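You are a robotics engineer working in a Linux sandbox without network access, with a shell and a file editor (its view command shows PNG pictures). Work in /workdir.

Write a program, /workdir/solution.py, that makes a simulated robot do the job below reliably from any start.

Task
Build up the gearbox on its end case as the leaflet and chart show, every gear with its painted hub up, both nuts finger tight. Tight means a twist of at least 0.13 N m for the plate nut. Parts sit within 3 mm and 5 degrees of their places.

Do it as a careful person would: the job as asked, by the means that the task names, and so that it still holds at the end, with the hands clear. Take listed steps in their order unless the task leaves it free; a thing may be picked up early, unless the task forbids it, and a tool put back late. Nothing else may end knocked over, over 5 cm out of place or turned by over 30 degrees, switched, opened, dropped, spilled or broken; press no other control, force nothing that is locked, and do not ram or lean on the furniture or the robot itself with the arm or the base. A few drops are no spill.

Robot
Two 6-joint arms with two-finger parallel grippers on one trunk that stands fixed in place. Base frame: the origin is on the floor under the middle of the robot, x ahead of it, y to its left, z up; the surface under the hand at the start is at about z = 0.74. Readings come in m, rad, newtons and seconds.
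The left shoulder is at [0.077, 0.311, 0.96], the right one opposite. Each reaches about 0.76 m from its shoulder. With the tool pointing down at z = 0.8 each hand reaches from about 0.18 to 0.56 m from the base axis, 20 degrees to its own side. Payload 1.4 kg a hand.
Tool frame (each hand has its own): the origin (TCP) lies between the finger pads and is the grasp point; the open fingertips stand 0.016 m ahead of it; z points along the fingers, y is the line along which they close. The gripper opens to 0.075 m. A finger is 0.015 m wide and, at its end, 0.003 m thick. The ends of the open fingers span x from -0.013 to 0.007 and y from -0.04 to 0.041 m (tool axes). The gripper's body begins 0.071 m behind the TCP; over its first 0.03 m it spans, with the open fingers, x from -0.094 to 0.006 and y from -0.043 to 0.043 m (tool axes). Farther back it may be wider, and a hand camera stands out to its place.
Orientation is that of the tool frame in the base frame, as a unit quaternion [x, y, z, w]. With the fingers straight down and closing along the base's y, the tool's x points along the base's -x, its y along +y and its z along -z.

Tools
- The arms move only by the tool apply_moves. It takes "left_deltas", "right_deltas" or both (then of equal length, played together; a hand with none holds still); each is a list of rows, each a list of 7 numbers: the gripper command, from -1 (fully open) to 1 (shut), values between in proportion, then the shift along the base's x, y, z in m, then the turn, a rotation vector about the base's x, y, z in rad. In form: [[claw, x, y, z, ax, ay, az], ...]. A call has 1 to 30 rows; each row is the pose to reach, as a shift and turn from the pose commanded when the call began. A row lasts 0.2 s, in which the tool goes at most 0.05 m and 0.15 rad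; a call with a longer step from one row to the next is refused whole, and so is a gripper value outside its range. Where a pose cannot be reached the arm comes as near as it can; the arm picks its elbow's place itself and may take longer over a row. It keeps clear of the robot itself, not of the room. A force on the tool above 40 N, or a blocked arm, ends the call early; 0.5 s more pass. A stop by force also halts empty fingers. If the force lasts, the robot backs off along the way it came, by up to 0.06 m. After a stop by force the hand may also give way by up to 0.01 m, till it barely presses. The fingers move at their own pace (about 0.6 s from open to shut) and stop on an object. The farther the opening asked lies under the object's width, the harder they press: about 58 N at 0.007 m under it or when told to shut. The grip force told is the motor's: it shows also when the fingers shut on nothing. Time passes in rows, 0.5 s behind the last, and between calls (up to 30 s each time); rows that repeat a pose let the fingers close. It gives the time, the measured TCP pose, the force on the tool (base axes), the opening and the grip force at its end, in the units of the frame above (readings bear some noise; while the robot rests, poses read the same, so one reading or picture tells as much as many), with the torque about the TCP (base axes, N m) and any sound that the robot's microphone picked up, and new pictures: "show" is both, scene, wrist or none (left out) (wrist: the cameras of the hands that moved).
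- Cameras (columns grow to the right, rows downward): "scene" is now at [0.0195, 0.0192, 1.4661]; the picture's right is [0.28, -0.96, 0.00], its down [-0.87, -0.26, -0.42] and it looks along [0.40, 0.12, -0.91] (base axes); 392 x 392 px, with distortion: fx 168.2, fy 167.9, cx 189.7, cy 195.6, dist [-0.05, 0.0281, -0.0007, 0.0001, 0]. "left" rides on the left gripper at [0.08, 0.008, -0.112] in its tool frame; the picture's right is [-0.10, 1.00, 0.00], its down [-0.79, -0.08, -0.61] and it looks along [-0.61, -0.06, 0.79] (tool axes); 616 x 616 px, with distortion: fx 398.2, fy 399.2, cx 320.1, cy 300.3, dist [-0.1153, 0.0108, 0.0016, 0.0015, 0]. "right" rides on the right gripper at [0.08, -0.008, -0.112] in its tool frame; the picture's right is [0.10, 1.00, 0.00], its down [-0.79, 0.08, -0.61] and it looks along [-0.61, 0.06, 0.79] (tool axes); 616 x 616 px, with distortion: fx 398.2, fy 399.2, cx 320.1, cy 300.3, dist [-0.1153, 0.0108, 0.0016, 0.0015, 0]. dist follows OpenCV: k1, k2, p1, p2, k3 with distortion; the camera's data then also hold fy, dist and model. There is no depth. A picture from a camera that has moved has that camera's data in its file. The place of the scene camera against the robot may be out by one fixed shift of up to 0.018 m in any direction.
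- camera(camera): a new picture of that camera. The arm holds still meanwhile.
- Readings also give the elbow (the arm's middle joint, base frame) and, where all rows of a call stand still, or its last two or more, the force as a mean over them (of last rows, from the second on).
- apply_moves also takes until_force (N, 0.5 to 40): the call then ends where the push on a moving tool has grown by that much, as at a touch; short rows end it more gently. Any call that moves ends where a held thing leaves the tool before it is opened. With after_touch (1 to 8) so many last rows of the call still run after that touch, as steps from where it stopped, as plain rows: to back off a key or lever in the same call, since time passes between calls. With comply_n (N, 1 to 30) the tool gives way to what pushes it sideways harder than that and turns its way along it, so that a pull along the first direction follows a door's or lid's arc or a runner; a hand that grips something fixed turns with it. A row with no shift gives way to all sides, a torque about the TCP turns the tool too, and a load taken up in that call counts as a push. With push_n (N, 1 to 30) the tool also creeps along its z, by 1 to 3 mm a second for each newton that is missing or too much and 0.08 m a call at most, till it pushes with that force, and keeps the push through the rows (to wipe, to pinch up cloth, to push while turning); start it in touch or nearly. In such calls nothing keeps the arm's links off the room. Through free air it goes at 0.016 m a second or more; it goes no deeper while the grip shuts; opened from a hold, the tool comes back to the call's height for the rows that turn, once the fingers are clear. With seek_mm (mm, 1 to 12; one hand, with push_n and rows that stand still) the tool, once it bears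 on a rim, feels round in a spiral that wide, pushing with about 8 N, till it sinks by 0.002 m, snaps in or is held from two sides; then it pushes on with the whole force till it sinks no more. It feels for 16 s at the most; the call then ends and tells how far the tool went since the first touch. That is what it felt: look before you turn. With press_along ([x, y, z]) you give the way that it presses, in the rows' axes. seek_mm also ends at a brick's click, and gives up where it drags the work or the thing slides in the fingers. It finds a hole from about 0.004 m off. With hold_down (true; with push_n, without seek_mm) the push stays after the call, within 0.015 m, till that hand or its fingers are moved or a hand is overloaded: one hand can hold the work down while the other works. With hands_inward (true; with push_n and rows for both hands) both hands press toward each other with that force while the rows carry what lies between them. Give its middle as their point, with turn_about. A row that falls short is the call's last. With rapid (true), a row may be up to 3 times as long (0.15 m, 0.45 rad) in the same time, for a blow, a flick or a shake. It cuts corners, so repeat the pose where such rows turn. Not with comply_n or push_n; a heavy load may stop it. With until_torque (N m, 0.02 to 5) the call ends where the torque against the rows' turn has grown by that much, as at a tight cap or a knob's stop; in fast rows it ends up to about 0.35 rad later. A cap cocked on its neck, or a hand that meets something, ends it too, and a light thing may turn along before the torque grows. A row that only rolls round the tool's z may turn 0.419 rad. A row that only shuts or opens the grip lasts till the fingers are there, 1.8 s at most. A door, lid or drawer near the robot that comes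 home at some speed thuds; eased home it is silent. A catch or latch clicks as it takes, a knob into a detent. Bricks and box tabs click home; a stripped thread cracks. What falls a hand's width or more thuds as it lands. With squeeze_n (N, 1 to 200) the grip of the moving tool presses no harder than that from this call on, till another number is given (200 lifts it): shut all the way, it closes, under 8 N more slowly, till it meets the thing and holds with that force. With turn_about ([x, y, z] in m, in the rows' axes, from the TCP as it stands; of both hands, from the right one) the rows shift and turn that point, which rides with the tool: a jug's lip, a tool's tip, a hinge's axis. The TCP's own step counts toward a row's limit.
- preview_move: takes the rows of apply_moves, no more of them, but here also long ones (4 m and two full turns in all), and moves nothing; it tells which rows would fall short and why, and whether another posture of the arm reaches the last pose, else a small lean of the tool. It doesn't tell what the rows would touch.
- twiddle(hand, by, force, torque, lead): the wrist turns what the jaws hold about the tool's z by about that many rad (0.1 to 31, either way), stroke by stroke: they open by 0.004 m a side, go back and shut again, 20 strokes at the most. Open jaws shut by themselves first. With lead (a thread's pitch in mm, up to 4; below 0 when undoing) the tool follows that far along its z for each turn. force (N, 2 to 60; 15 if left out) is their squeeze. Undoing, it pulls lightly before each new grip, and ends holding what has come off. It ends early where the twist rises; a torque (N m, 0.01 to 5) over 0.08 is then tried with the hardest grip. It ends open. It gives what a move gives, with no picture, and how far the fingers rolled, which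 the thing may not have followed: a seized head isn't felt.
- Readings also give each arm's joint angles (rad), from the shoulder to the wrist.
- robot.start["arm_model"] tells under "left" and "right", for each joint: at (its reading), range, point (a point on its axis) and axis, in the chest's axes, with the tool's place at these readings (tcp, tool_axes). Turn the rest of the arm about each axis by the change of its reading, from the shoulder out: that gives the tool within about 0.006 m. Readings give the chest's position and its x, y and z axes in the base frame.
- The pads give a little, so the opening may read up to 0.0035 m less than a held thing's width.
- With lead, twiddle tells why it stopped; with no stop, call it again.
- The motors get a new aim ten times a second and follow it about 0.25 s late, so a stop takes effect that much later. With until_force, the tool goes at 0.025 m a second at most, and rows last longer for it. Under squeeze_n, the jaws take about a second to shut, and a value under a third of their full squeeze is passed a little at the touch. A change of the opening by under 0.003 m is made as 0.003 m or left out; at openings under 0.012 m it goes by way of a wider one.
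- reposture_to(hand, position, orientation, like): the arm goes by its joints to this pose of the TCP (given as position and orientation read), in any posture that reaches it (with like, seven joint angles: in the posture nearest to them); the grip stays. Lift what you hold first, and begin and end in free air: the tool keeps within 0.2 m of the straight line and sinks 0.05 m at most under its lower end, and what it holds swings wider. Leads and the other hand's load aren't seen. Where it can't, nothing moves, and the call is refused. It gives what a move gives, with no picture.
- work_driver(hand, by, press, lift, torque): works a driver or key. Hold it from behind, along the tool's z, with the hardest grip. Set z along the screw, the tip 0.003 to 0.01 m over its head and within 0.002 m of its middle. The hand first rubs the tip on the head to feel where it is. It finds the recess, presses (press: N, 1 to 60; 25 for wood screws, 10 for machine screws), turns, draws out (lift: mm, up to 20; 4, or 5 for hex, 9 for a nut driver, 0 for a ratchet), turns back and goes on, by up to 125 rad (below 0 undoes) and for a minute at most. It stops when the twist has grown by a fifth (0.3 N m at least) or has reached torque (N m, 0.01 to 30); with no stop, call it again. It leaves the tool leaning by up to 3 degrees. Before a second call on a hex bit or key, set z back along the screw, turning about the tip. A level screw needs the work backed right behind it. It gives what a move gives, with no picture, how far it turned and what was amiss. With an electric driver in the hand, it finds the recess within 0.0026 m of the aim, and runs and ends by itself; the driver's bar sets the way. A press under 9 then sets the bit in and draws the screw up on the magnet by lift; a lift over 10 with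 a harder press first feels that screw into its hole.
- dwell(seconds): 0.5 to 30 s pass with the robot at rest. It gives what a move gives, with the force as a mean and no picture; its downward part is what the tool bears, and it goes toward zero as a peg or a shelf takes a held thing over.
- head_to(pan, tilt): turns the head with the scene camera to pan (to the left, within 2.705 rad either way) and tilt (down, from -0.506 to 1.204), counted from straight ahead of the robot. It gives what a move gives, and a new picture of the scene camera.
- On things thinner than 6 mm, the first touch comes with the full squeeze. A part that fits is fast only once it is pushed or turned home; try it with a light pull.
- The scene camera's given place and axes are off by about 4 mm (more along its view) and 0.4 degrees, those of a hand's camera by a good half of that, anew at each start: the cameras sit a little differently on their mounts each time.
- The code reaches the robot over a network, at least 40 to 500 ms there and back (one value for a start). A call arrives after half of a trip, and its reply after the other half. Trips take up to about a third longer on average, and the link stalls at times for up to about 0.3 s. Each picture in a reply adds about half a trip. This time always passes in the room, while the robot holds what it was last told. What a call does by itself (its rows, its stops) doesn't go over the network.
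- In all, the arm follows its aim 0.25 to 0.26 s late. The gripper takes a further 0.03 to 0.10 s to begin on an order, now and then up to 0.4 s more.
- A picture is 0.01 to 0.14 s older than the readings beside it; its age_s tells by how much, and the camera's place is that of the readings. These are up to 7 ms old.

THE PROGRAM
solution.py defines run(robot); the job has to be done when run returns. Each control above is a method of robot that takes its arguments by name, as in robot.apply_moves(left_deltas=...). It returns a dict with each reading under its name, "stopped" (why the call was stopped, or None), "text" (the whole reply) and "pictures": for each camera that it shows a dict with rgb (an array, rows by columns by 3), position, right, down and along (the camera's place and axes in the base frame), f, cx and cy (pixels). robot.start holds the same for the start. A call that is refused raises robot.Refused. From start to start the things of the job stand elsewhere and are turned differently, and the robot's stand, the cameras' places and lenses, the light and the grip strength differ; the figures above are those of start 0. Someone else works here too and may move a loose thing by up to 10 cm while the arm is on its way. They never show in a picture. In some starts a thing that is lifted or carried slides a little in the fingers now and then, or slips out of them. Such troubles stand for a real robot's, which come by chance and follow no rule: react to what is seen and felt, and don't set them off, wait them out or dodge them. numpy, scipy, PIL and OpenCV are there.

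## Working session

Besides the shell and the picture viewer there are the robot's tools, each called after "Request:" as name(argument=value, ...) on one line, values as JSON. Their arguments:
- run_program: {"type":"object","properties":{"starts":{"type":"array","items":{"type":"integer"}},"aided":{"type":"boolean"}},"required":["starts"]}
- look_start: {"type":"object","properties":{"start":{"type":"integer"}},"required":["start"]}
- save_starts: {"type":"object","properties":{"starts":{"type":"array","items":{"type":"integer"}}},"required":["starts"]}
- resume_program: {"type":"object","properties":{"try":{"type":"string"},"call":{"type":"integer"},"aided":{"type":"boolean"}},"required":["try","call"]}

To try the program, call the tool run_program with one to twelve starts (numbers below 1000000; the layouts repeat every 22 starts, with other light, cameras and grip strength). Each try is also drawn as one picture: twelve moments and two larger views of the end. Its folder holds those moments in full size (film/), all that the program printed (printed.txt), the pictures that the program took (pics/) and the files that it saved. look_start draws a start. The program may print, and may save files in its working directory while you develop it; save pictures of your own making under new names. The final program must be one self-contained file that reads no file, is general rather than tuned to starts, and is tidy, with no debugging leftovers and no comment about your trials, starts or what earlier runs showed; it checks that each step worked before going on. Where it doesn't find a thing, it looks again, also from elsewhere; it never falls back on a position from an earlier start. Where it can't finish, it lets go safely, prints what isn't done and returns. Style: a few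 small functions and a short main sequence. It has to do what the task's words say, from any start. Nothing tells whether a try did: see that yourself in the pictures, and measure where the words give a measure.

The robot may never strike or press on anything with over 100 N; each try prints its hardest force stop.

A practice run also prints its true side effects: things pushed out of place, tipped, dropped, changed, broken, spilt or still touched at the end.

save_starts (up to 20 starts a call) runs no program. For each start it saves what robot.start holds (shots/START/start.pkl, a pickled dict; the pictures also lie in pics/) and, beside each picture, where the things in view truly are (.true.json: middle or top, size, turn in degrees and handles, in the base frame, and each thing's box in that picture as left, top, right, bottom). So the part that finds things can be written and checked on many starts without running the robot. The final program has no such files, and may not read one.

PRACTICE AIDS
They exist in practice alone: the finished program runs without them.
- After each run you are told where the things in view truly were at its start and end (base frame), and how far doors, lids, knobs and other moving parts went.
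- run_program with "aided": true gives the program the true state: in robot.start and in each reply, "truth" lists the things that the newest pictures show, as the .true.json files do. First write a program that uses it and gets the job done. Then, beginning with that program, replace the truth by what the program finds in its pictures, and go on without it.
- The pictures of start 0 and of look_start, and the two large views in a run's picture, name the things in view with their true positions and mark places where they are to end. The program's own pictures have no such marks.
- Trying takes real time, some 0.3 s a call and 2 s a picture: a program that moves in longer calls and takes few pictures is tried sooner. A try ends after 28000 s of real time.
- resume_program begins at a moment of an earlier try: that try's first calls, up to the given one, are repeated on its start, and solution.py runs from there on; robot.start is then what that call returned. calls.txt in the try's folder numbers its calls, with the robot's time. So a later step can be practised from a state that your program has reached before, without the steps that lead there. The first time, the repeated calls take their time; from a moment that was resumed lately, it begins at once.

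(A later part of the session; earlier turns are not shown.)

```bash
cd /workdir && wc -l src/*.py && cat src/a_base.py src/b_model.py src/c_view.py
```

```text
  139 src/a_base.py
   66 src/b_model.py
  263 src/c_view.py
  314 src/d_find.py
  148 src/e_arm.py
  142 src/f_plan.py
  152 src/g_bench.py
  173 src/h_work.py
  218 src/i_build.py
 1615 total
"""Builds the gearbox on its end case, level by level, with two soft arms and their hand cameras."""
from collections import Counter, namedtuple
from contextlib import suppress
from dataclasses import dataclass, replace
from itertools import combinations, islice, product

import cv2
import numpy as np
from scipy.linalg import block_diag
from scipy.spatial.distance import cdist
from scipy.spatial.transform import Rotation

MM = 0.001
BENCH = 0.74
UP = np.array([0.0, 0.0, 1.0])


class Trouble(Exception):
    """A step went wrong, and may be tried anew."""


class Stuck(Exception):
    """The job cannot go on."""


# ---------------------------------------------------------------- geometry

def rot_x(a):
    c, s = np.cos(a), np.sin(a)
    return np.array([[1, 0, 0], [0, c, -s], [0, s, c]])


def rot_y(a):
    c, s = np.cos(a), np.sin(a)
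    return np.array([[c, 0, s], [0, 1, 0], [-s, 0, c]])


def rot_z(a):
    c, s = np.cos(a), np.sin(a)
    return np.array([[c, -s, 0], [s, c, 0], [0, 0, 1]])


def turn(vector):
    return cv2.Rodrigues(np.array(vector, float))[0]


def turn_between(R, R0):
    return Rotation.from_matrix(R @ R0.T).as_rotvec()


def shifted(pose, by):
    return pose[0] + by[:3], turn(by[3:]) @ pose[1]


def difference(pose, pose0):
    return np.r_[pose[0] - pose0[0], turn_between(pose[1], pose0[1])]


def carried(pose, inner):
    """The pose `inner`, given in the frame of `pose`, in the frame that `pose` is given in."""
    return pose[0] + pose[1] @ inner[0], pose[1] @ inner[1]


def inverted(pose):
    return -pose[1].T @ pose[0], pose[1].T


def placed(pose, points):
    return points @ pose[1].T + pose[0]


def facing(yaw, lean):
    """Tool axes with the jaws level: fingers down, leaning by `lean` toward the heading `yaw`."""
    return rot_z(yaw) @ rot_y(np.pi - lean)


def spread(*axes):
    """All combinations of the given coordinates, one to a row."""
    return np.stack(np.meshgrid(*axes, indexing="ij"), -1).reshape(-1, len(axes))


def length(vectors):
    return np.linalg.norm(vectors, axis=-1)


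def jacobian(f, x, step=1e-5):
    y = f(x)
    return y, np.column_stack([(f(x + d) - y) / step for d in np.eye(len(x)) * step])


# ---------------------------------------------------------------- the arm's linkage

Q_MIN = np.array([-2.55, -1.50, 0.42, -1.50, 0.25, -2.02])
Q_MAX = np.array([2.98, 2.02, 3.02, 1.50, 2.90, 2.02])
SHOULDER = np.array([0.06, 0.30, 0.96])
REACH_OUT, UPPER_ARM, FOREARM, WRIST = 0.02, 0.264, np.array([-0.06, 0, 0.245]), 0.074
HAND = np.array([0.044, 0, 0.1663])


def linkage(side, q):
    """Tool pose, and each joint's point and axis, at the joint angles q (side: 1 left, -1 right)."""
    R = rot_z(-side * q[0])
    points, axes = [SHOULDER * [1, side, 1]], [-side * UP]
    points.append(points[0] + R[:, 0] * REACH_OUT)
    for angle, link in zip(q[1:4], (UP * UPPER_ARM, FOREARM, UP * WRIST)):
        axes.append(R[:, 1])
        R = R @ rot_y(angle)
        points.append(points[-1] + R @ link)
    axes.append(-side * R[:, 0])
    R = R @ rot_x(-side * (q[4] - np.pi / 2)) @ rot_z(-side * q[5])
    return (points[-1] + R @ HAND, R), np.array(points + points[-1:]), np.array(axes + [-side * R[:, 2]])


def forward(side, q):
    return linkage(side, q)[0]


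def slack(q):
    """How far the joints are from the nearest end of their ranges."""
    return np.minimum(q - Q_MIN, Q_MAX - q).min()


def inverse(side, pose):
    """Joint angles for a tool pose; beyond the arm's length, those of the stretched arm."""
    w = pose[0] - pose[1] @ HAND - SHOULDER * [1, side, 1]
    swing = np.arctan2(w[1], w[0])
    M = rot_z(-swing) @ pose[1]
    dip, bend = np.arctan2(M[0, 2], M[2, 2]) % (2 * np.pi), np.arcsin(np.clip(-M[1, 2], -1, 1))
    N = (rot_y(dip) @ rot_x(bend)).T @ M
    r, h = np.hypot(w[0], w[1]) - REACH_OUT - WRIST * np.sin(dip), w[2] - WRIST * np.cos(dip)
    fore = np.linalg.norm(FOREARM)
    cosine = np.clip((r * r + h * h - UPPER_ARM ** 2 - fore ** 2) / (2 * UPPER_ARM * fore), -1, 0.99)
    fold = np.arccos(cosine)
    lift = np.arctan2(r, h) - np.arctan2(fore * np.sin(fold), UPPER_ARM + fore * cosine)
    elbow = fold - np.arctan2(FOREARM[0], FOREARM[2])
    return np.array([-side * swing, lift, elbow, dip - lift - elbow, np.pi / 2 - side * bend,
                     -side * np.arctan2(N[1, 0], N[0, 0])])


def twists(points, axes, at):
    """Shift of the point `at` and turn, per radian about each axis."""
    return np.r_[np.cross(axes, at - points).T, axes.T]


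class Model:
    """Where an arm's tool and camera truly are for given joint readings; learnt from the pictures."""

    ZERO, SAG, PLAY, BASE, PALM = (slice(a, a + 6) for a in range(0, 30, 6))
    DOUBT = np.r_[25, 10, 10, 50, 50, 50, 0.1, 1, 1, 6, 6, 0.1, 3, 1, 1, 2, 3, 2,
                  4, 4, 4, 12, 20, 0.1, 1, 1, 1, 4, 4, 4] * MM
    SCATTER = np.array([1.2, 0.7, 0.7, 1.5, 1.5, 1.8]) * MM

    def __init__(self, side, mount):
        self.side, self.mount, self.shoulder = side, mount, SHOULDER * [1, side, 1]
        self.values = np.zeros(30)
        self.doubt()

    def doubt(self):
        self.mean, self.weight, self.leftovers = np.zeros(30), np.diag(self.DOUBT ** -2.0), np.zeros((0, 12))

    def ends(self):
        """How the arm's foot and its palm sit, against the drawing."""
        foot = carried(shifted((self.shoulder, np.eye(3)), self.values[self.BASE]), (-self.shoulder, np.eye(3)))
        return foot, shifted((np.zeros(3), np.eye(3)), self.values[self.PALM])

    def torques(self, q, load):
        tool, points, axes = linkage(self.side, q)
        masses = np.array([0, 1.4, 1.0, 0.4, 0.4, 0.7, load])
        centres = np.array([points[0], points[1:3].mean(0), points[2:4].mean(0), points[3], points[4],
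                            points[4] + 0.07 * tool[1][:, 2], tool[0]])
        moments = [masses[j:] @ (centres[j:] - points[j]) for j in range(6)]
        return (axes * np.cross(moments, -9.8 * UP)).sum(1)

    def leftover(self, q):
        """What the model left unexplained in the latest pictures taken near this posture."""
        seen, extras = self.leftovers[:, :6], self.leftovers[:, 6:]
        near = 0.8 * np.exp(-np.sum((q - seen) ** 2, 1) / 0.25)
        return near * np.cumprod(1 - near) / (1 - near) @ extras

    def bend(self, q, play, load):
        v = self.values
        return v[self.ZERO] + v[self.SAG] * self.torques(q, load) + v[self.PLAY] * play

    def tool(self, q, play=0, load=0):
        foot, palm = self.ends()
        return carried(carried(foot, forward(self.side, q + self.bend(q, play, load) + self.leftover(q))), palm)

    def readings_for(self, pose, load=0):
        """The joint readings at which the tool truly has this pose."""
        foot, palm = self.ends()
        true = inverse(self.side, carried(carried(inverted(foot), pose), inverted(palm)))
        q = true - self.values[self.ZERO]
        return true - self.bend(q, 0, load) - self.leftover(q)

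    def camera(self, q, play, load, extra):
        """The camera's pose, and how it moves with each of the model's values."""
        foot, palm = self.ends()
        tool, points, axes = linkage(self.side, q + self.bend(q, play, load) + extra)
        tool, shifts = carried(carried(foot, tool), palm), np.eye(6)[:, :3]
        pose = carried(tool, self.mount)
        joints = twists(placed(foot, points), axes @ foot[1].T, pose[0])
        rigid = [np.c_[shifts @ R, twists(pivot, R.T, pose[0])] for pivot, R in ((self.shoulder, np.eye(3)), tool)]
        return pose, np.hstack([joints, joints * self.torques(q, load), joints * play] + rigid)


# ---------------------------------------------------------------- pictures

FINGER = np.array([[7, 0, 16], [7, 3, 16], [-4, 0, 16], [-4, 3, 16], [7, 0, -50], [7, 24, -50],
                   [-45, 0, -18], [-70, 0, -28], [-94, 0, -45], [-94, 22, -50]]) * MM
FINGERTIP = np.array([[5.1, 0.5, 15.7], [5.1, 2.8, 15.7], [-4.4, 0.3, 15.7], [6.6, 10, -15], [-30, 2, -5]]) * MM
FULL_OPENING, PALM_ROW = 0.075, 415
BENCH_TINT = np.array([1.0, 0.84, 0.53], np.float32)


def fingers(points, opening):
    """Points of one finger (across, outward, along) on both fingers, in the tool's frame."""
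    return [(points + [0, opening / 2, 0]) * [1, way, 1] for way in (-1, 1)]


class View:
    """A hand camera's picture with the camera's pose."""

    def __init__(self, picture, model, q, play, load, opening):
        self.rgb, self.model, self.state = picture["rgb"], model, (q, play, load)
        self.focal, self.centre = np.array([picture["f"], picture["fy"]]), np.array([picture["cx"], picture["cy"]])
        self.lens, self.extra = np.array(picture["dist"], float), model.leftover(q)
        self.update()
        self.clear = np.ones(self.rgb.shape[:2], np.uint8)
        for finger in fingers(FINGER, opening + (6 * MM if load else 0)):
            self.hide(placed(self.tool(), finger))
        self.clear[PALM_ROW:] = 0
        self.clear = cv2.erode(self.clear, np.ones((7, 7)), borderValue=0)
        self.white = self.find_white()

    def find_white(self):
        """How bright each channel is, judged by the bench top; red and green may be burnt out on most of it."""
        pixels = spread(np.arange(0, self.rgb.shape[1], 4), np.arange(0, PALM_ROW, 4))
        x, y, _ = self.on_bench(self.rays(pixels)).T
        rgb = self.rgb[pixels[:, 1], pixels[:, 0]][(abs(x - 0.5) < 0.25) & (abs(y - 0.17) < 0.52)] + 1.0
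        red, green, blue = rgb.T
        wood = rgb[(abs(green / red - 0.88) < 0.15) & (abs(blue / green - 0.64) < 0.12) & (red > 110)]
        if len(wood) < 120:
            return np.full(3, 215.0)
        dimmest = wood[wood[:, 0] <= max(250, np.percentile(wood[:, 0], 3))]
        return np.median(dimmest / dimmest[:, 2:], 0) * np.median(wood[:, 2]) / BENCH_TINT

    def update(self):
        self.pose, self.slopes = self.model.camera(*self.state, self.extra)

    def tool(self):
        return carried(self.pose, inverted(self.model.mount))

    def project(self, points):
        inner = (points - self.pose[0]) @ self.pose[1]
        x, y = np.clip(inner[:, :2] / np.maximum(inner[:, 2:], 1e-4), -1.3, 1.3).T
        (k1, k2, p1, p2), r2 = self.lens[:4], x * x + y * y
        scale = 1 + r2 * (k1 + k2 * r2) + 2 * p1 * y + 2 * p2 * x
        return np.c_[x * scale + p2 * r2, y * scale + p1 * r2] * self.focal + self.centre

    def rays(self, pixels):
        """Lines of sight in the camera's frame."""
        flat = ((pixels - self.centre) / self.focal).reshape(-1, 1, 2)
        flat = cv2.undistortPointsIter(flat, np.eye(3), self.lens, None, None, (3, 30, 1e-8))
        return np.c_[flat[:, 0], np.ones(len(flat))]

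    def on_bench(self, rays):
        way = rays @ self.pose[1].T
        return self.pose[0] + way * (self.pose[0][2] - BENCH) / np.maximum(-way[:, 2:], 1e-3)

    def sample(self, image, pixels):
        pixels = pixels.astype(np.float32)
        return cv2.remap(image, pixels[..., 0], pixels[..., 1], cv2.INTER_LINEAR)

    def hide(self, points):
        """Marks what lies behind a convex thing as not seen."""
        if ((points - self.pose[0]) @ self.pose[1][:, 2] > 0.02).all():
            cv2.fillConvexPoly(self.clear, cv2.convexHull(self.project(points).astype(np.int32)), 0)

    def sees(self, points):
        return self.sample(self.clear, self.project(points)[None])[0] > 0

    def colours(self):
        """The picture in even light; what is burnt out but not white is taken to be the bench top."""
        colours = cv2.transform(np.float32(self.rgb), np.diag(1 / self.white))
        burnt = (self.rgb[..., 0] > 250) & (self.rgb[..., 2] < 220)
        wood = colours[burnt, 2:] * BENCH_TINT / BENCH_TINT[2]
        colours[burnt] = np.maximum(colours[burnt], wood * (self.rgb[burnt] > 250))
        return colours

    def contrasts(self, paint):
        """The picture in which to look for edges: those of paint show best without light and shade."""
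        colours = cv2.transform(np.float32(self.rgb), np.diag(1 / self.white))
        return colours - colours.mean(2, keepdims=True) if paint else np.sqrt(colours)

    def footprint(self):
        """Corners of the box round the part of the bench that is seen well."""
        eye, last = self.pose[0], self.rgb.shape[1] - 1
        reach = self.on_bench(self.rays(spread(np.linspace(0, last, 9), np.linspace(0, PALM_ROW, 5))))[:, :2] - eye[:2]
        reach *= np.minimum(1, 2.1 * (eye[2] - BENCH) / length(reach))[:, None]
        return eye[:2] + reach.min(0), eye[:2] + reach.max(0)

    def from_above(self, corner, shape, cell, height=0.0):
        """The pixel under each cell of a level grid (rows along x, columns along y), worked out for every fourth."""
        x, y = (corner[k] + cell * np.arange(-2.5, shape[k] + 6, 4) for k in (0, 1))
        pixels = self.project(spread(x, y, [BENCH + height])).reshape(len(x), len(y), 2).astype(np.float32)
        return cv2.resize(pixels, None, fx=4, fy=4)[4:4 + shape[0], 4:4 + shape[1]]


def fingertip_shift(views):
    """How far the open fingertips lie from where the camera's given place puts them, in the tool's axes."""
    view, half = views[0], 16
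    dark = -np.percentile([v.rgb.mean(2) for v in views], 70, axis=0).astype(np.float32)
    tips, found = [], []
    for finger in fingers(FINGERTIP, FULL_OPENING):
        outline = view.project(placed(view.tool(), finger))
        drawn = np.zeros(np.array(dark.shape) * 4, np.float32)
        cv2.fillConvexPoly(drawn, cv2.convexHull(np.rint(outline * 4 + 1.5).astype(np.int32)), 1)
        drawn = cv2.GaussianBlur(cv2.resize(drawn, dark.shape[::-1], interpolation=cv2.INTER_AREA), (0, 0), 1.0)
        x, y = outline[0].astype(int)
        scores = cv2.matchTemplate(dark[y - 2 * half:y + 2 * half, x - 2 * half:x + 2 * half],
                                   drawn[y - half:y + half, x - half:x + half], cv2.TM_CCOEFF_NORMED)
        tips.append(finger[0])
        found.append(outline[0] + peak(scores)[0][::-1] - half)
    seen, slopes = jacobian(lambda d: view.project(placed(view.tool(), tips + d)).ravel(), np.zeros(3))
    return np.linalg.lstsq(slopes, np.ravel(found) - seen, rcond=None)[0]


def woodiness(colours):
    """From 0 to 1: how much a colour is like the bench top's, in light or shade."""
    r, g, b = cv2.split(np.log(colours / BENCH_TINT + 0.02))
    return np.exp(-sum(np.square(off * off) for off in ((r - g) / 0.16, (g - b - 0.02) / 0.22, (g + 0.1) / 0.55)))


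# ---------------------------------------------------------------- the map of the bench top's grain

class Grain:
    """The fine pattern of the bench top as one view shows it, on a level grid."""

    def __init__(self, view, cell):
        low, high = view.footprint()
        self.view, self.cell, self.first = view, cell, np.floor(low / cell).astype(int)
        pixels = view.from_above(self.first * cell, ((high - low) / cell).astype(int) + 2, cell)
        colours = view.sample(cv2.GaussianBlur(view.colours(), (0, 0), 0.7), pixels)
        bare = ((woodiness(colours) > 0.3) & (view.sample(view.clear, pixels) > 0)).astype(np.uint8)
        bare = cv2.morphologyEx(bare, cv2.MORPH_CLOSE, disc(2 * MM / cell))
        self.bare = cv2.erode(bare, disc(8 * MM / cell), borderValue=0)
        grey = np.log((colours[..., 1] + colours[..., 2]) / 2 + 0.02) * self.bare
        fine, coarse = (cv2.GaussianBlur(grey, (0, 0), s) / (cv2.GaussianBlur(np.float32(self.bare), (0, 0), s) + 1e-4)
                        for s in (1.0, 6.0))
        pattern = (fine - coarse) * self.bare
        self.image = pattern / (0.02 + cv2.GaussianBlur(pattern * pattern, (0, 0), 4.0) / 0.02)

    def window(self, image, first, size):
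        """A square of the grid, with zeros where it lies outside this view's part."""
        row, column = first - self.first
        shift = np.float32([[1, 0, -column], [0, 1, -row]])
        return cv2.warpAffine(image, shift, (size, size), flags=cv2.INTER_NEAREST)

    def rays(self, cells):
        return placed(inverted(self.view.pose), np.c_[cells * self.cell, np.full(len(cells), BENCH)])

    def match(self, other, within, size=40):
        """The places that both views show, as a list of none or one link."""
        reach, pairs = int(within / self.cell) + 1, []
        low = np.maximum(self.first, other.first - reach)
        high = np.minimum(self.first + self.bare.shape, other.first + other.bare.shape + reach) - size
        for first in spread(*(np.arange(a, b, size * 2 // 3) for a, b in zip(low, high))):
            if self.window(self.bare, first, size).mean() < 0.5 or other.window(other.bare, first, size).mean() < 0.4:
                continue
            scores = cv2.matchTemplate(other.window(other.image, first - reach, size + 2 * reach),
                                       self.window(self.image, first, size), cv2.TM_CCORR_NORMED)
            at, score = peak(scores)
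            if score > 0.45 and 0 < at.min() and at.max() < 2 * reach:
                pairs.append([first + (size - 1) / 2, first + (size - 1) / 2 + at - reach])
        if len(pairs) < 6:
            return []
        here, there = np.array(pairs).transpose(1, 0, 2)
        good = cv2.estimateAffine2D(here.copy(), there.copy(), ransacReprojThreshold=1.0 + reach / 20)[1].ravel() > 0
        return [(self.view, self.rays(here[good]), other.view, other.rays(there[good]))] if good.sum() >= 6 else []


def disc(radius):
    return cv2.getStructuringElement(cv2.MORPH_ELLIPSE, (2 * int(round(radius)) + 1,) * 2)


def peak(scores):
    """Row and column of the highest score, between cells, and that score."""
    at = np.array(np.unravel_index(np.argmax(scores), scores.shape))
    top, fine = scores[tuple(at)], at.astype(float)
    for axis, step in enumerate(np.eye(2, dtype=int)):
        if 0 < at[axis] < scores.shape[axis] - 1:
            before, after = scores[tuple(at - step)], scores[tuple(at + step)]
            fine[axis] += (before - after) / (2 * (before - 2 * top + after) - 1e-9)
    return fine, top


def bench_spots(view, rays):
    """Where rays meet the bench, how that moves with the camera's shift and turn, and how far off it is."""
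    spots = view.on_bench(rays)
    way = spots - view.pose[0]
    shift = np.eye(3)[:2] - way[:, :2, None] / way[:, 2, None, None] * UP
    return spots[:, :2], np.concatenate([shift, np.cross(way[:, None], shift)], 2), length(way)


def adjust(views, links, rounds, slack):
    """Fits the views' poses and their arms' models so that linked landmarks meet; other views stay put."""
    models = list({id(v.model): v.model for v in views}.values())
    owns = {id(m): np.arange(30) + 30 * k for k, m in enumerate(models)}
    owns.update({id(v): np.arange(6) + 30 * len(models) + 6 * k for k, v in enumerate(views)})
    prior = block_diag(*[m.weight for m in models], *[np.diag(Model.SCATTER ** -2.0)] * len(views))
    x = np.concatenate([m.values for m in models] + [v.extra for v in views])
    mean = np.concatenate([m.mean for m in models] + [np.zeros(6)] * len(views))
    for k in range(rounds):
        H, g = prior.copy(), prior @ (x - mean)
        for a, rays_a, b, rays_b in links:
            (spots_a, slopes_a, far_a), (spots_b, slopes_b, far_b) = bench_spots(a, rays_a), bench_spots(b, rays_b)
            miss, sigma = spots_a - spots_b, np.hypot(far_a, far_b) / 500 + 0.3 * MM
            weight = 1 / np.hypot(sigma, length(miss) / max(1.0, slack * 0.5 ** k))
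            D = np.concatenate([slopes_a, -slopes_b], 2)
            # Misses count in proportion to the cameras' height, or the whole map would shrink.
            D[:, :, [2, 8]] -= miss[:, :, None] / (a.pose[0][2] + b.pose[0][2] - 2 * BENCH)
            D = (D * weight[:, None, None]).reshape(-1, 12)
            chain = np.zeros((12, len(x)))
            for view, rows in ((a, chain[:6]), (b, chain[6:])):
                if id(view) in owns:
                    rows[:, owns[id(view.model)]], rows[:, owns[id(view)]] = view.slopes, view.slopes[:, :6]
            H += chain.T @ (D.T @ D) @ chain
            g += chain.T @ (D.T @ (miss * weight[:, None]).ravel())
        x = x - np.linalg.solve(H, g)
        for model in models:
            model.values = x[owns[id(model)]]
        for view in views:
            view.extra = x[owns[id(view)]]
            view.update()
    doubt = np.linalg.inv(H)
    for model in models:
        model.mean, model.weight = model.values, np.linalg.inv(doubt[np.ix_(owns[id(model)], owns[id(model)])])
    for view in views:
        view.model.leftovers = np.vstack([np.r_[view.state[0], view.extra], view.model.leftovers])


def calibrate(views):
    """Learns both arms' true poses from views that overlap; gives the views' grain, to be the map."""
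    models = list({id(v.model): v.model for v in views}.values())
    for model in models:
        model.mount = model.mount[0] - fingertip_shift([v for v in views if v.model is model]), model.mount[1]
    for cell, within in ((2.0, 60), (1.6, 12), (1.2, 4)):
        for view in views:
            view.update()
        pairs = combinations([Grain(view, cell * MM) for view in views], 2)
        links = [link for a, b in pairs for link in a.match(b, within * MM)]
        for model in models:
            model.doubt()
        adjust(views, links, 10, within)
    return [Grain(view, cell * MM) for view in views]


def locate(view, grains):
    """Refines a new view's pose, and with it the arm's model, against the map."""
    grain, size = Grain(view, grains[0].cell), 400
    first = grain.first + np.array(grain.bare.shape) // 2 - size // 2
    own = grain.window(grain.bare, first, size)
    best = sorted(grains, key=lambda g: np.count_nonzero(g.window(g.bare, first, size) & own))[-5:]
    links = [link for other in best for link in grain.match(other, 6 * MM)]
    adjust([view], links, 6, 6)
    return sum(len(link[1]) for link in links)
```

```bash
cd /workdir && cat src/d_find.py
```

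```text
# ---------------------------------------------------------------- finding things

def band(inner, outer):
    return lambda x, y: (inner ** 2 <= x * x + y * y) & (x * x + y * y <= outer ** 2)


def frame(inner, outer):
    return lambda x, y: ~((abs(x) < inner[0]) & (abs(y) < inner[1])) & (abs(x) < outer[0]) & (abs(y) < outer[1])


def twin(shape, apart):
    return lambda x, y: shape(x, abs(y) - apart)


@dataclass(frozen=True)
class Kind:
    """A kind of part: it is held by its neck, above its floor. Its looks are (height, colour class, area) in mm."""
    name: str
    radius: float
    height: float
    neck: float
    floor: float
    mass: float
    looks: tuple


def gear(paint, teeth):
    neck, floor, face = (15, 10, (10, "grey", band(17, teeth - 2))) if teeth > 20 else (teeth, 0, (5, "grey", band(14, 18)))
    return Kind(paint + " gear", (teeth + 1) * MM, 20 * MM, neck * MM, floor * MM, teeth ** 2 * 2.9e-4,
                ((20, paint, band(12.4, 14.8)), (20, "dark", band(0, 8)), (5, "wood", band(teeth + 7, teeth + 13)), face))


WHITE, YELLOW, GREEN, BLUE, ORANGE, RED = (gear(paint, teeth) for paint, teeth in (
    ("white", 18), ("yellow", 23), ("green", 27), ("blue", 31), ("orange", 35), ("red", 40)))
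PAINTED = YELLOW, GREEN, BLUE, ORANGE, RED
SLEEVE = Kind("sleeve", 14 * MM, 10 * MM, 14 * MM, 0, 0.02,
              ((10, "dark", band(10.8, 13.2)), (5, "wood", band(19, 25))))
HUB = Kind("brass hub", 28 * MM, 10 * MM, 28 * MM, 0, 0.15,
           ((10, "grey", band(12.5, 18.5)), (10, "brass", band(21.5, 26.5)), (5, "wood", band(34, 40))))
BEARING = Kind("bearing", 21 * MM, 12 * MM, 21 * MM, 0, 0.08,
               ((12.5, "pink", band(14.5, 18)), (12.5, "grey", band(10.8, 12)), (5, "wood", band(27, 33))))
NUT = Kind("nut", 11 * MM, 13 * MM, 8.5 * MM, 4.5 * MM, 0.02,
           ((12.5, "dim", band(0, 3.8)), (12.5, "brass", band(6.3, 8.3)), (5, "wood", band(16, 22))))
PLATE = Kind("plate", 112 * MM, 10 * MM, 7.5 * MM, 3.5 * MM, 0.25,
             ((10, "grey", frame((22, 54), (27, 106))), (5, "wood", twin(band(0, 14), 29)),
              (5, "wood", frame((34, 114), (42, 122)))))
CASE = Kind("case", 150 * MM, 163 * MM, 0, 0, 0,
            ((5, "dark", frame((62, 118), (76, 126))), (5, "wood", frame((84, 134), (94, 144))),
             (20, "grey", frame((0, 0), (35, 90)))))


def ramp(values, low, high):
    return np.clip((values - low) / (high - low), 0, 1)


def colour_class(colours, name):
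    """From 0 to 1: how well each colour fits the class of that name."""
    if name == "wood":
        return woodiness(colours)
    hue, saturation, value = cv2.split(cv2.cvtColor(colours, cv2.COLOR_RGB2HSV))

    def tinted(middle, width, least):
        near = ramp(abs((hue - middle + 180) % 360 - 180), width * 1.4, width * 0.8)
        return near * ramp(saturation, least - 0.1, least + 0.05) * ramp(value, 0.15, 0.3)

    if name in PAINTS:
        return tinted(*PAINTS[name])
    pale = ramp(saturation, 0.36, 0.22)
    if name == "brass":
        golden = tinted(50, 16, 0.15) * ramp(value, 0.3, 0.45) * (1 - 0.8 * woodiness(colours))
        return np.maximum(golden, pale * ramp(value, 0.8, 1.0))
    return {"dark": ramp(value, 0.55, 0.35), "dim": ramp(value, 0.8, 0.45), "white": pale * ramp(value, 0.45, 0.65),
            "grey": np.maximum(pale, ramp(value, 0.4, 0.25))}[name]


PAINTS = {"red": (0, 12, 0.45), "pink": (0, 22, 0.25), "orange": (24, 10, 0.35), "yellow": (54, 10, 0.35),
          "green": (135, 35, 0.3), "blue": (220, 30, 0.3)}


class Plan:
    """The colour classes on the bench as seen from above, fused over views."""

    def __init__(self, views, low, high, cell):
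        self.views, self.low, self.cell, self.open = views, np.array(low), cell, 1.0
        self.shape, self.layers = tuple(((high - self.low) / cell).astype(int)), {}

    def sights(self, height):
        """Each view with the part of the grid that it covers, the pixels there and how well they are seen."""
        for view in self.views:
            first, last = (np.clip(((c - self.low) / self.cell).astype(int), 0, self.shape) for c in view.footprint())
            if (last > first + 1).all():
                corner, eye = self.low + first * self.cell, view.pose[0] - UP * BENCH
                pixels = view.from_above(corner, last - first, self.cell, height * MM)
                x, y = (np.float32(corner[k] - eye[k] + self.cell * np.arange(last[k] - first[k])) for k in (0, 1))
                near = 1 / (x[:, None] ** 2 + y ** 2 + np.float32(eye[2] ** 2))
                weight = view.sample(view.clear, pixels) * near * near * near * np.float32(0.1 * eye[2] ** 4)
                yield view, np.s_[first[0]:last[0], first[1]:last[1]], pixels, weight

    def layer(self, height, name):
        """A colour class at that height, and how well each cell is seen."""
        if (height, name) not in self.layers:
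            total, seen = np.zeros((2, *self.shape), np.float32)
            for view, part, pixels, weight in self.sights(height):
                total[part] += view.sample(colour_class(view.colours()[:PALM_ROW], name), pixels) * weight
                seen[part] += weight
            self.layers[height, name] = np.uint8([255 * total / (seen + 1e-9), 255 * np.minimum(seen / 0.02, 1)])
        return self.layers[height, name] / np.float32(255)

    def scores(self, kind, yaw=0.0):
        """From 0 to 1 for each cell: how much it looks like the middle of such a thing."""
        reach = int((kind.radius + 16 * MM) / self.cell)
        steps = np.arange(-reach, reach + 1) * self.cell / MM
        x, y = (spread(steps, steps) @ rot_z(yaw)[:2, :2]).T
        score = 1.0
        for height, name, area in kind.looks:
            kernel = area(x, y).reshape(len(steps), -1).astype(np.float32)
            share, seen = self.layer(height, name)
            fits, seen = (cv2.filter2D(image, -1, kernel / kernel.sum()) for image in (share * seen, seen))
            score = score * np.clip(fits / np.maximum(seen, 0.4 if name == "wood" else 0.7), 0, 1)
        return score

    def cells(self, points):
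        """Column and row of these places."""
        return np.rint((np.asarray(points)[..., :2] - self.low) / self.cell).astype(np.int32)[..., ::-1]

    def places(self, mask):
        return self.low + np.argwhere(mask) * self.cell

    def bare(self):
        """Where the bench top is seen to be bare."""
        wood, seen = self.layer(5, "wood")
        return (wood * seen > 0.8).astype(np.uint8)

    def bench(self):
        """The outline of the largest stretch of bench top, as corners."""
        _, labels, stats, _ = cv2.connectedComponentsWithStats(cv2.morphologyEx(self.bare(), cv2.MORPH_OPEN, disc(0.01 / self.cell)))
        return cv2.convexHull(self.places(labels == 1 + stats[1:, -1].argmax()).astype(np.float32))[:, 0]

    def within(self, outline, taken=(), doubtful=()):
        """Keeps later finds inside an outline and off the discs (x, y, radius) that are taken."""
        self.open = cv2.fillConvexPoly(np.zeros(self.shape, np.float32), self.cells(outline), 1)
        for discs, weight in ((doubtful, 0.5), (taken, 0)):
            for x, y, radius in discs:
                cv2.circle(self.open, self.cells((x, y)).tolist(), int(radius / self.cell), weight, -1)
        return self

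    def find(self, kind, count=1, yaws=(0.0,)):
        """The best places for such things, as (score, position, yaw)."""
        all_scores = np.array([self.scores(kind, yaw) for yaw in yaws])
        scores, found = all_scores.max(0) * self.open, []
        for _ in range(count):
            at, score = peak(scores)
            row, column = np.rint(at).astype(int)
            found.append((score, self.low + at * self.cell, yaws[all_scores[:, row, column].argmax()]))
            cv2.circle(scores, (int(column), int(row)), int(1.5 * kind.radius / self.cell), 0, -1)
        return found


# ---------------------------------------------------------------- measuring by edges

def arc(x, y, z, radius, middle=0.0, half=np.pi, count=28):
    """Points on a level circle, each with the edge's direction there."""
    a = middle + half * (2 * (np.arange(count) + 0.5) / count - 1)
    return np.c_[x + radius * np.cos(a), y + radius * np.sin(a), z + 0 * a, -np.sin(a), np.cos(a), 0 * a]


def segment(a, b, count):
    a, b = np.array(a), np.array(b)
    return np.c_[a + (b - a) * ((np.arange(count) + 0.5) / count)[:, None], np.tile((b - a) / length(b - a), (count, 1))]


def bearing_of(vector):
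    return np.arctan2(vector[1], vector[0])


def flanks(x, y, low, high, radius, eye, count):
    """The two upright edges of a cylinder, as seen from `eye`."""
    way = eye[:2] - (x, y)
    angles = bearing_of(way) + np.arccos(min(1, radius / length(way))) * np.array([-1, 1])
    feet = np.c_[x + radius * np.cos(angles), y + radius * np.sin(angles)]
    return np.vstack([segment([*foot, low], [*foot, high], count) for foot in feet])


def rectangle(half_x, half_y, z, count):
    corners = np.array([[-1, -1, 1], [1, -1, 1], [1, 1, 1], [-1, 1, 1]]) * [half_x, half_y, z]
    return np.vstack([segment(a, b, count) for a, b in zip(corners, np.roll(corners, -1, 0))])


def block_outline(half_x, half_y, height, eye):
    """The outline of a flat block: its foot on the sides that face the eye, its top on the others."""
    edges = rectangle(half_x, half_y, height, 20)
    edges[np.cross(eye - edges[:, :3], edges[:, 3:])[:, 2] > 0, 2] = 0
    return edges


def trace(view, image, points, directions, reach):
    """The strongest edge near each point: its pixel, its normal, and whether there is one."""
    pixels = view.project(points)
    along = view.project(points + directions * 1e-4) - pixels
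    along /= length(along)[:, None] + 1e-12
    normals, steps = along[:, ::-1] * [-1, 1], np.arange(-reach - 1, reach + 1.1, 0.5)
    profile = sum(view.sample(image, (pixels + k * along)[:, None] + normals[:, None] * steps[:, None]) for k in (-1, 0, 1))
    slope, steps = length(profile[:, 2:] - profile[:, :-2]) / 3, steps[1:-1]
    crests = np.where(slope[:, 1:-1] >= np.maximum(slope[:, :-2], slope[:, 2:]), slope[:, 1:-1], 0)
    best = (crests * np.exp(-0.8 * (steps[1:-1] / reach) ** 2)).argmax(1) + 1
    before, top, after = (slope[np.arange(len(best)), best + k] for k in (-1, 0, 1))
    offset = steps[best] + np.clip((before - after) / (2 * (before - 2 * top + after) - 1e-9), -1, 1) / 2
    return pixels + normals * offset[:, None], normals, view.sees(points) & (crests.max(1) > 0.025)


def fit_edges(views, outline, pose, doubt, reaches, paint=False):
    """Shifts and turns a thing, within `doubt`, till its outline lies on edges; gives its pose and the share that does."""
    x, doubt = np.zeros(6), np.array(doubt) + 1e-6
    for reach in reaches:
        now, found = shifted(pose, x), []
        for view in views:
            edges = outline(placed(inverted(now), view.pose[0]))
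            pixels, normals, good = trace(view, view.contrasts(paint), placed(now, edges[:, :3]), edges[:, 3:] @ now[1].T, reach)
            found.append((view, edges[good, :3], pixels[good], normals[good]))

        def misses(by):
            moved = shifted(pose, by)
            return np.concatenate([((v.project(placed(moved, p)) - at) * n).sum(1) for v, p, at, n in found])

        for _ in range(4):
            miss, slopes = jacobian(misses, x)
            weight = 1 / (1 + (miss / (reach / 4)) ** 2)
            x -= np.linalg.solve((slopes.T * weight) @ slopes + np.diag(doubt ** -2.0),
                                 slopes.T @ (weight * miss) + x / doubt ** 2)
    now = shifted(pose, x)
    shown = sum(v.sees(placed(now, outline(placed(inverted(now), v.pose[0]))[:, :3])).sum() for v in views)
    return now, (abs(misses(x)) < 0.8).sum() / max(shown, 12)


def standing(position, yaw=0.0, height=0.0):
    return np.r_[position[:2], BENCH + height], rot_z(yaw)


Post = namedtuple("Post", "x y radius foot top")


def post(*sizes):
    return Post(*np.array(sizes) * MM)


SHORT, LEFT, RIGHT = post(-35.5, 49.5, 9.9, 30, 54), post(0, 29, 9.9, 30, 157), post(0, -29, 9.9, 30, 157)
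PILLARS = [post(0, y, 11, 20, 143) for y in (92, -92)]
STUDS = [post(0, y, 4.9, 153, 163) for y in (92, -92)]
MIDDLE = post(0, 0, 0, 143, 163)


def case_outline(eye, covered=0.0, capped=False):
    """The case's edges; the long shafts are hidden up to the height `covered`, the pillars' tops if it is capped."""
    edges, cap = [block_outline(78 * MM, 128 * MM, 8 * MM, eye)], np.eye(6)[2] * MIDDLE.foot
    for x, y, radius, foot, top in (LEFT, RIGHT):
        edges += [arc(x, y, top, 7.85 * MM), flanks(x, y, np.clip(covered, 70 * MM, top - 4 * MM), top - 3 * MM, radius, eye, 12)]
    edges += [arc(x, y, top, 4 * MM, count=14) for x, y, _, _, top in STUDS]
    if capped:
        edges += [part_outline(PLATE, eye - cap[:3]) + cap]
    else:
        edges += [arc(x, y, top, 10 * MM, bearing_of(eye[:2] - (x, y)), 2.2) for x, y, _, _, top in PILLARS]
    return np.vstack(edges + ([] if covered > SHORT.top else [arc(SHORT.x, SHORT.y, SHORT.top, 7.85 * MM)]))


def part_outline(kind, eye):
    """A part's edges in its own frame: the origin under its middle, z up."""
    near = bearing_of(eye)

    def ring(z, radius, side=0, half=np.pi, y=0):
        return arc(0, y * MM, z * MM, radius * MM, near + side * np.pi, half, int(9 * half))

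    if kind is PLATE:
        holes = [ring(10, radius, y=y) for y, radius in ((29, 21.35), (-29, 21.35), (92, 5.15), (-92, 5.15))]
        return np.vstack([block_outline(28 * MM, 108 * MM, kind.height, eye)] + holes)
    if kind is NUT:
        corners = arc(0, 0, kind.height, kind.neck / np.cos(np.pi / 6), np.pi / 6, count=6)[:, :3]
        sides = [segment(a, b, 5) for a, b in zip(corners, np.roll(corners, -1, 0))]
        sides += [segment(c * [1, 1, 0.3], c * [1, 1, 0.85], 5) for c in corners if np.cos(bearing_of(c) - near) > -0.45]
        return np.vstack(sides + [ring(13, 5), ring(0, 11, 0, 1)] + [ring(1.3, 11.55, side, 0.9) for side in (0.45, -0.45)])
    steep = eye[2] - kind.height > 0.1 * length(eye)
    if kind is SLEEVE:
        wall, edges = (1, 9, 13.9), [ring(10, 13.1, 1, 1.2), ring(0.1, 13.8, 0, 1.3), ring(10, 11.2, 0, 0.7)]
        edges += [ring(0.8, 10.2, 1, 0.7)] if eye[2] > 0.55 * length(eye) else []
    elif kind is HUB:
        wall, edges = (0, 10, 28), [ring(10, 28, 1, 1.5), ring(0, 27.8, 0, 1), ring(10, 11.2), ring(10, 20), ring(10, 27.9, 0, 1.5)]
    elif kind is BEARING:
        wall, edges = (1, 11, 21), [ring(12, 20, 1, 1.1), ring(0.65, 21, 0, 1.2), ring(12, 13.25), ring(12, 17.9), ring(11, 10.2, 1, 1.2)]
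    else:
        bore = [ring(20, 10.5, 0, 1.2), ring(19.2, 10.25, 1, 1.5)] if kind is WHITE else [ring(20, 12.1)]
        wall, edges = (12.5, 19.5, 15.2), [ring(20, 15.1, 1, 1.4), ring(11.4, 15.2, 0, 1.3)] + bore
    return np.vstack(edges[:None if steep else 2] + [flanks(0, 0, *np.array(wall) * MM, eye, 6)])


def likeliest(view, outline, pose, moves, paint):
    """The one of these shifts and turns of a thing that puts its outline on the most edges."""
    edges = outline(placed(inverted(pose), view.pose[0]))
    points, ways = edges[:, :3] @ pose[1].T, edges[:, 3:] @ pose[1].T
    along = view.project(pose[0] + points + ways * 1e-4) - view.project(pose[0] + points)
    along /= length(along)[:, None] + 1e-12
    moved = points @ Rotation.from_rotvec(moves[:, 3:]).as_matrix().transpose(0, 2, 1) + (pose[0] + moves[:, :3])[:, None]
    pixels = view.project(moved.reshape(-1, 3)).reshape(len(moves), -1, 2)
    image = cv2.GaussianBlur(view.contrasts(paint), (0, 0), 0.8) / 8
    across, down = (view.sample(cv2.Sobel(image, -1, *way) * view.clear[..., None], pixels) for way in ((1, 0), (0, 1)))
    slope = length(down * along[:, :1] - across * along[:, 1:])
    return shifted(pose, moves[np.tanh(slope / 0.025).mean(1).argmax()])


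def measure(view, outline, pose, moves, doubt, paint=False):
    """Where a thing lies in a close picture, at or near this pose, and the share of its outline that was found."""
    stayed = fit_edges([view], outline, pose, doubt, (4, 3, 2), paint)
    moved = fit_edges([view], outline, likeliest(view, outline, pose, moves, paint), np.array(doubt) * 2, (3, 2, 2), paint)
    return moved if moved[1] > max(stayed[1] + 0.1, 0.48) else stayed
```

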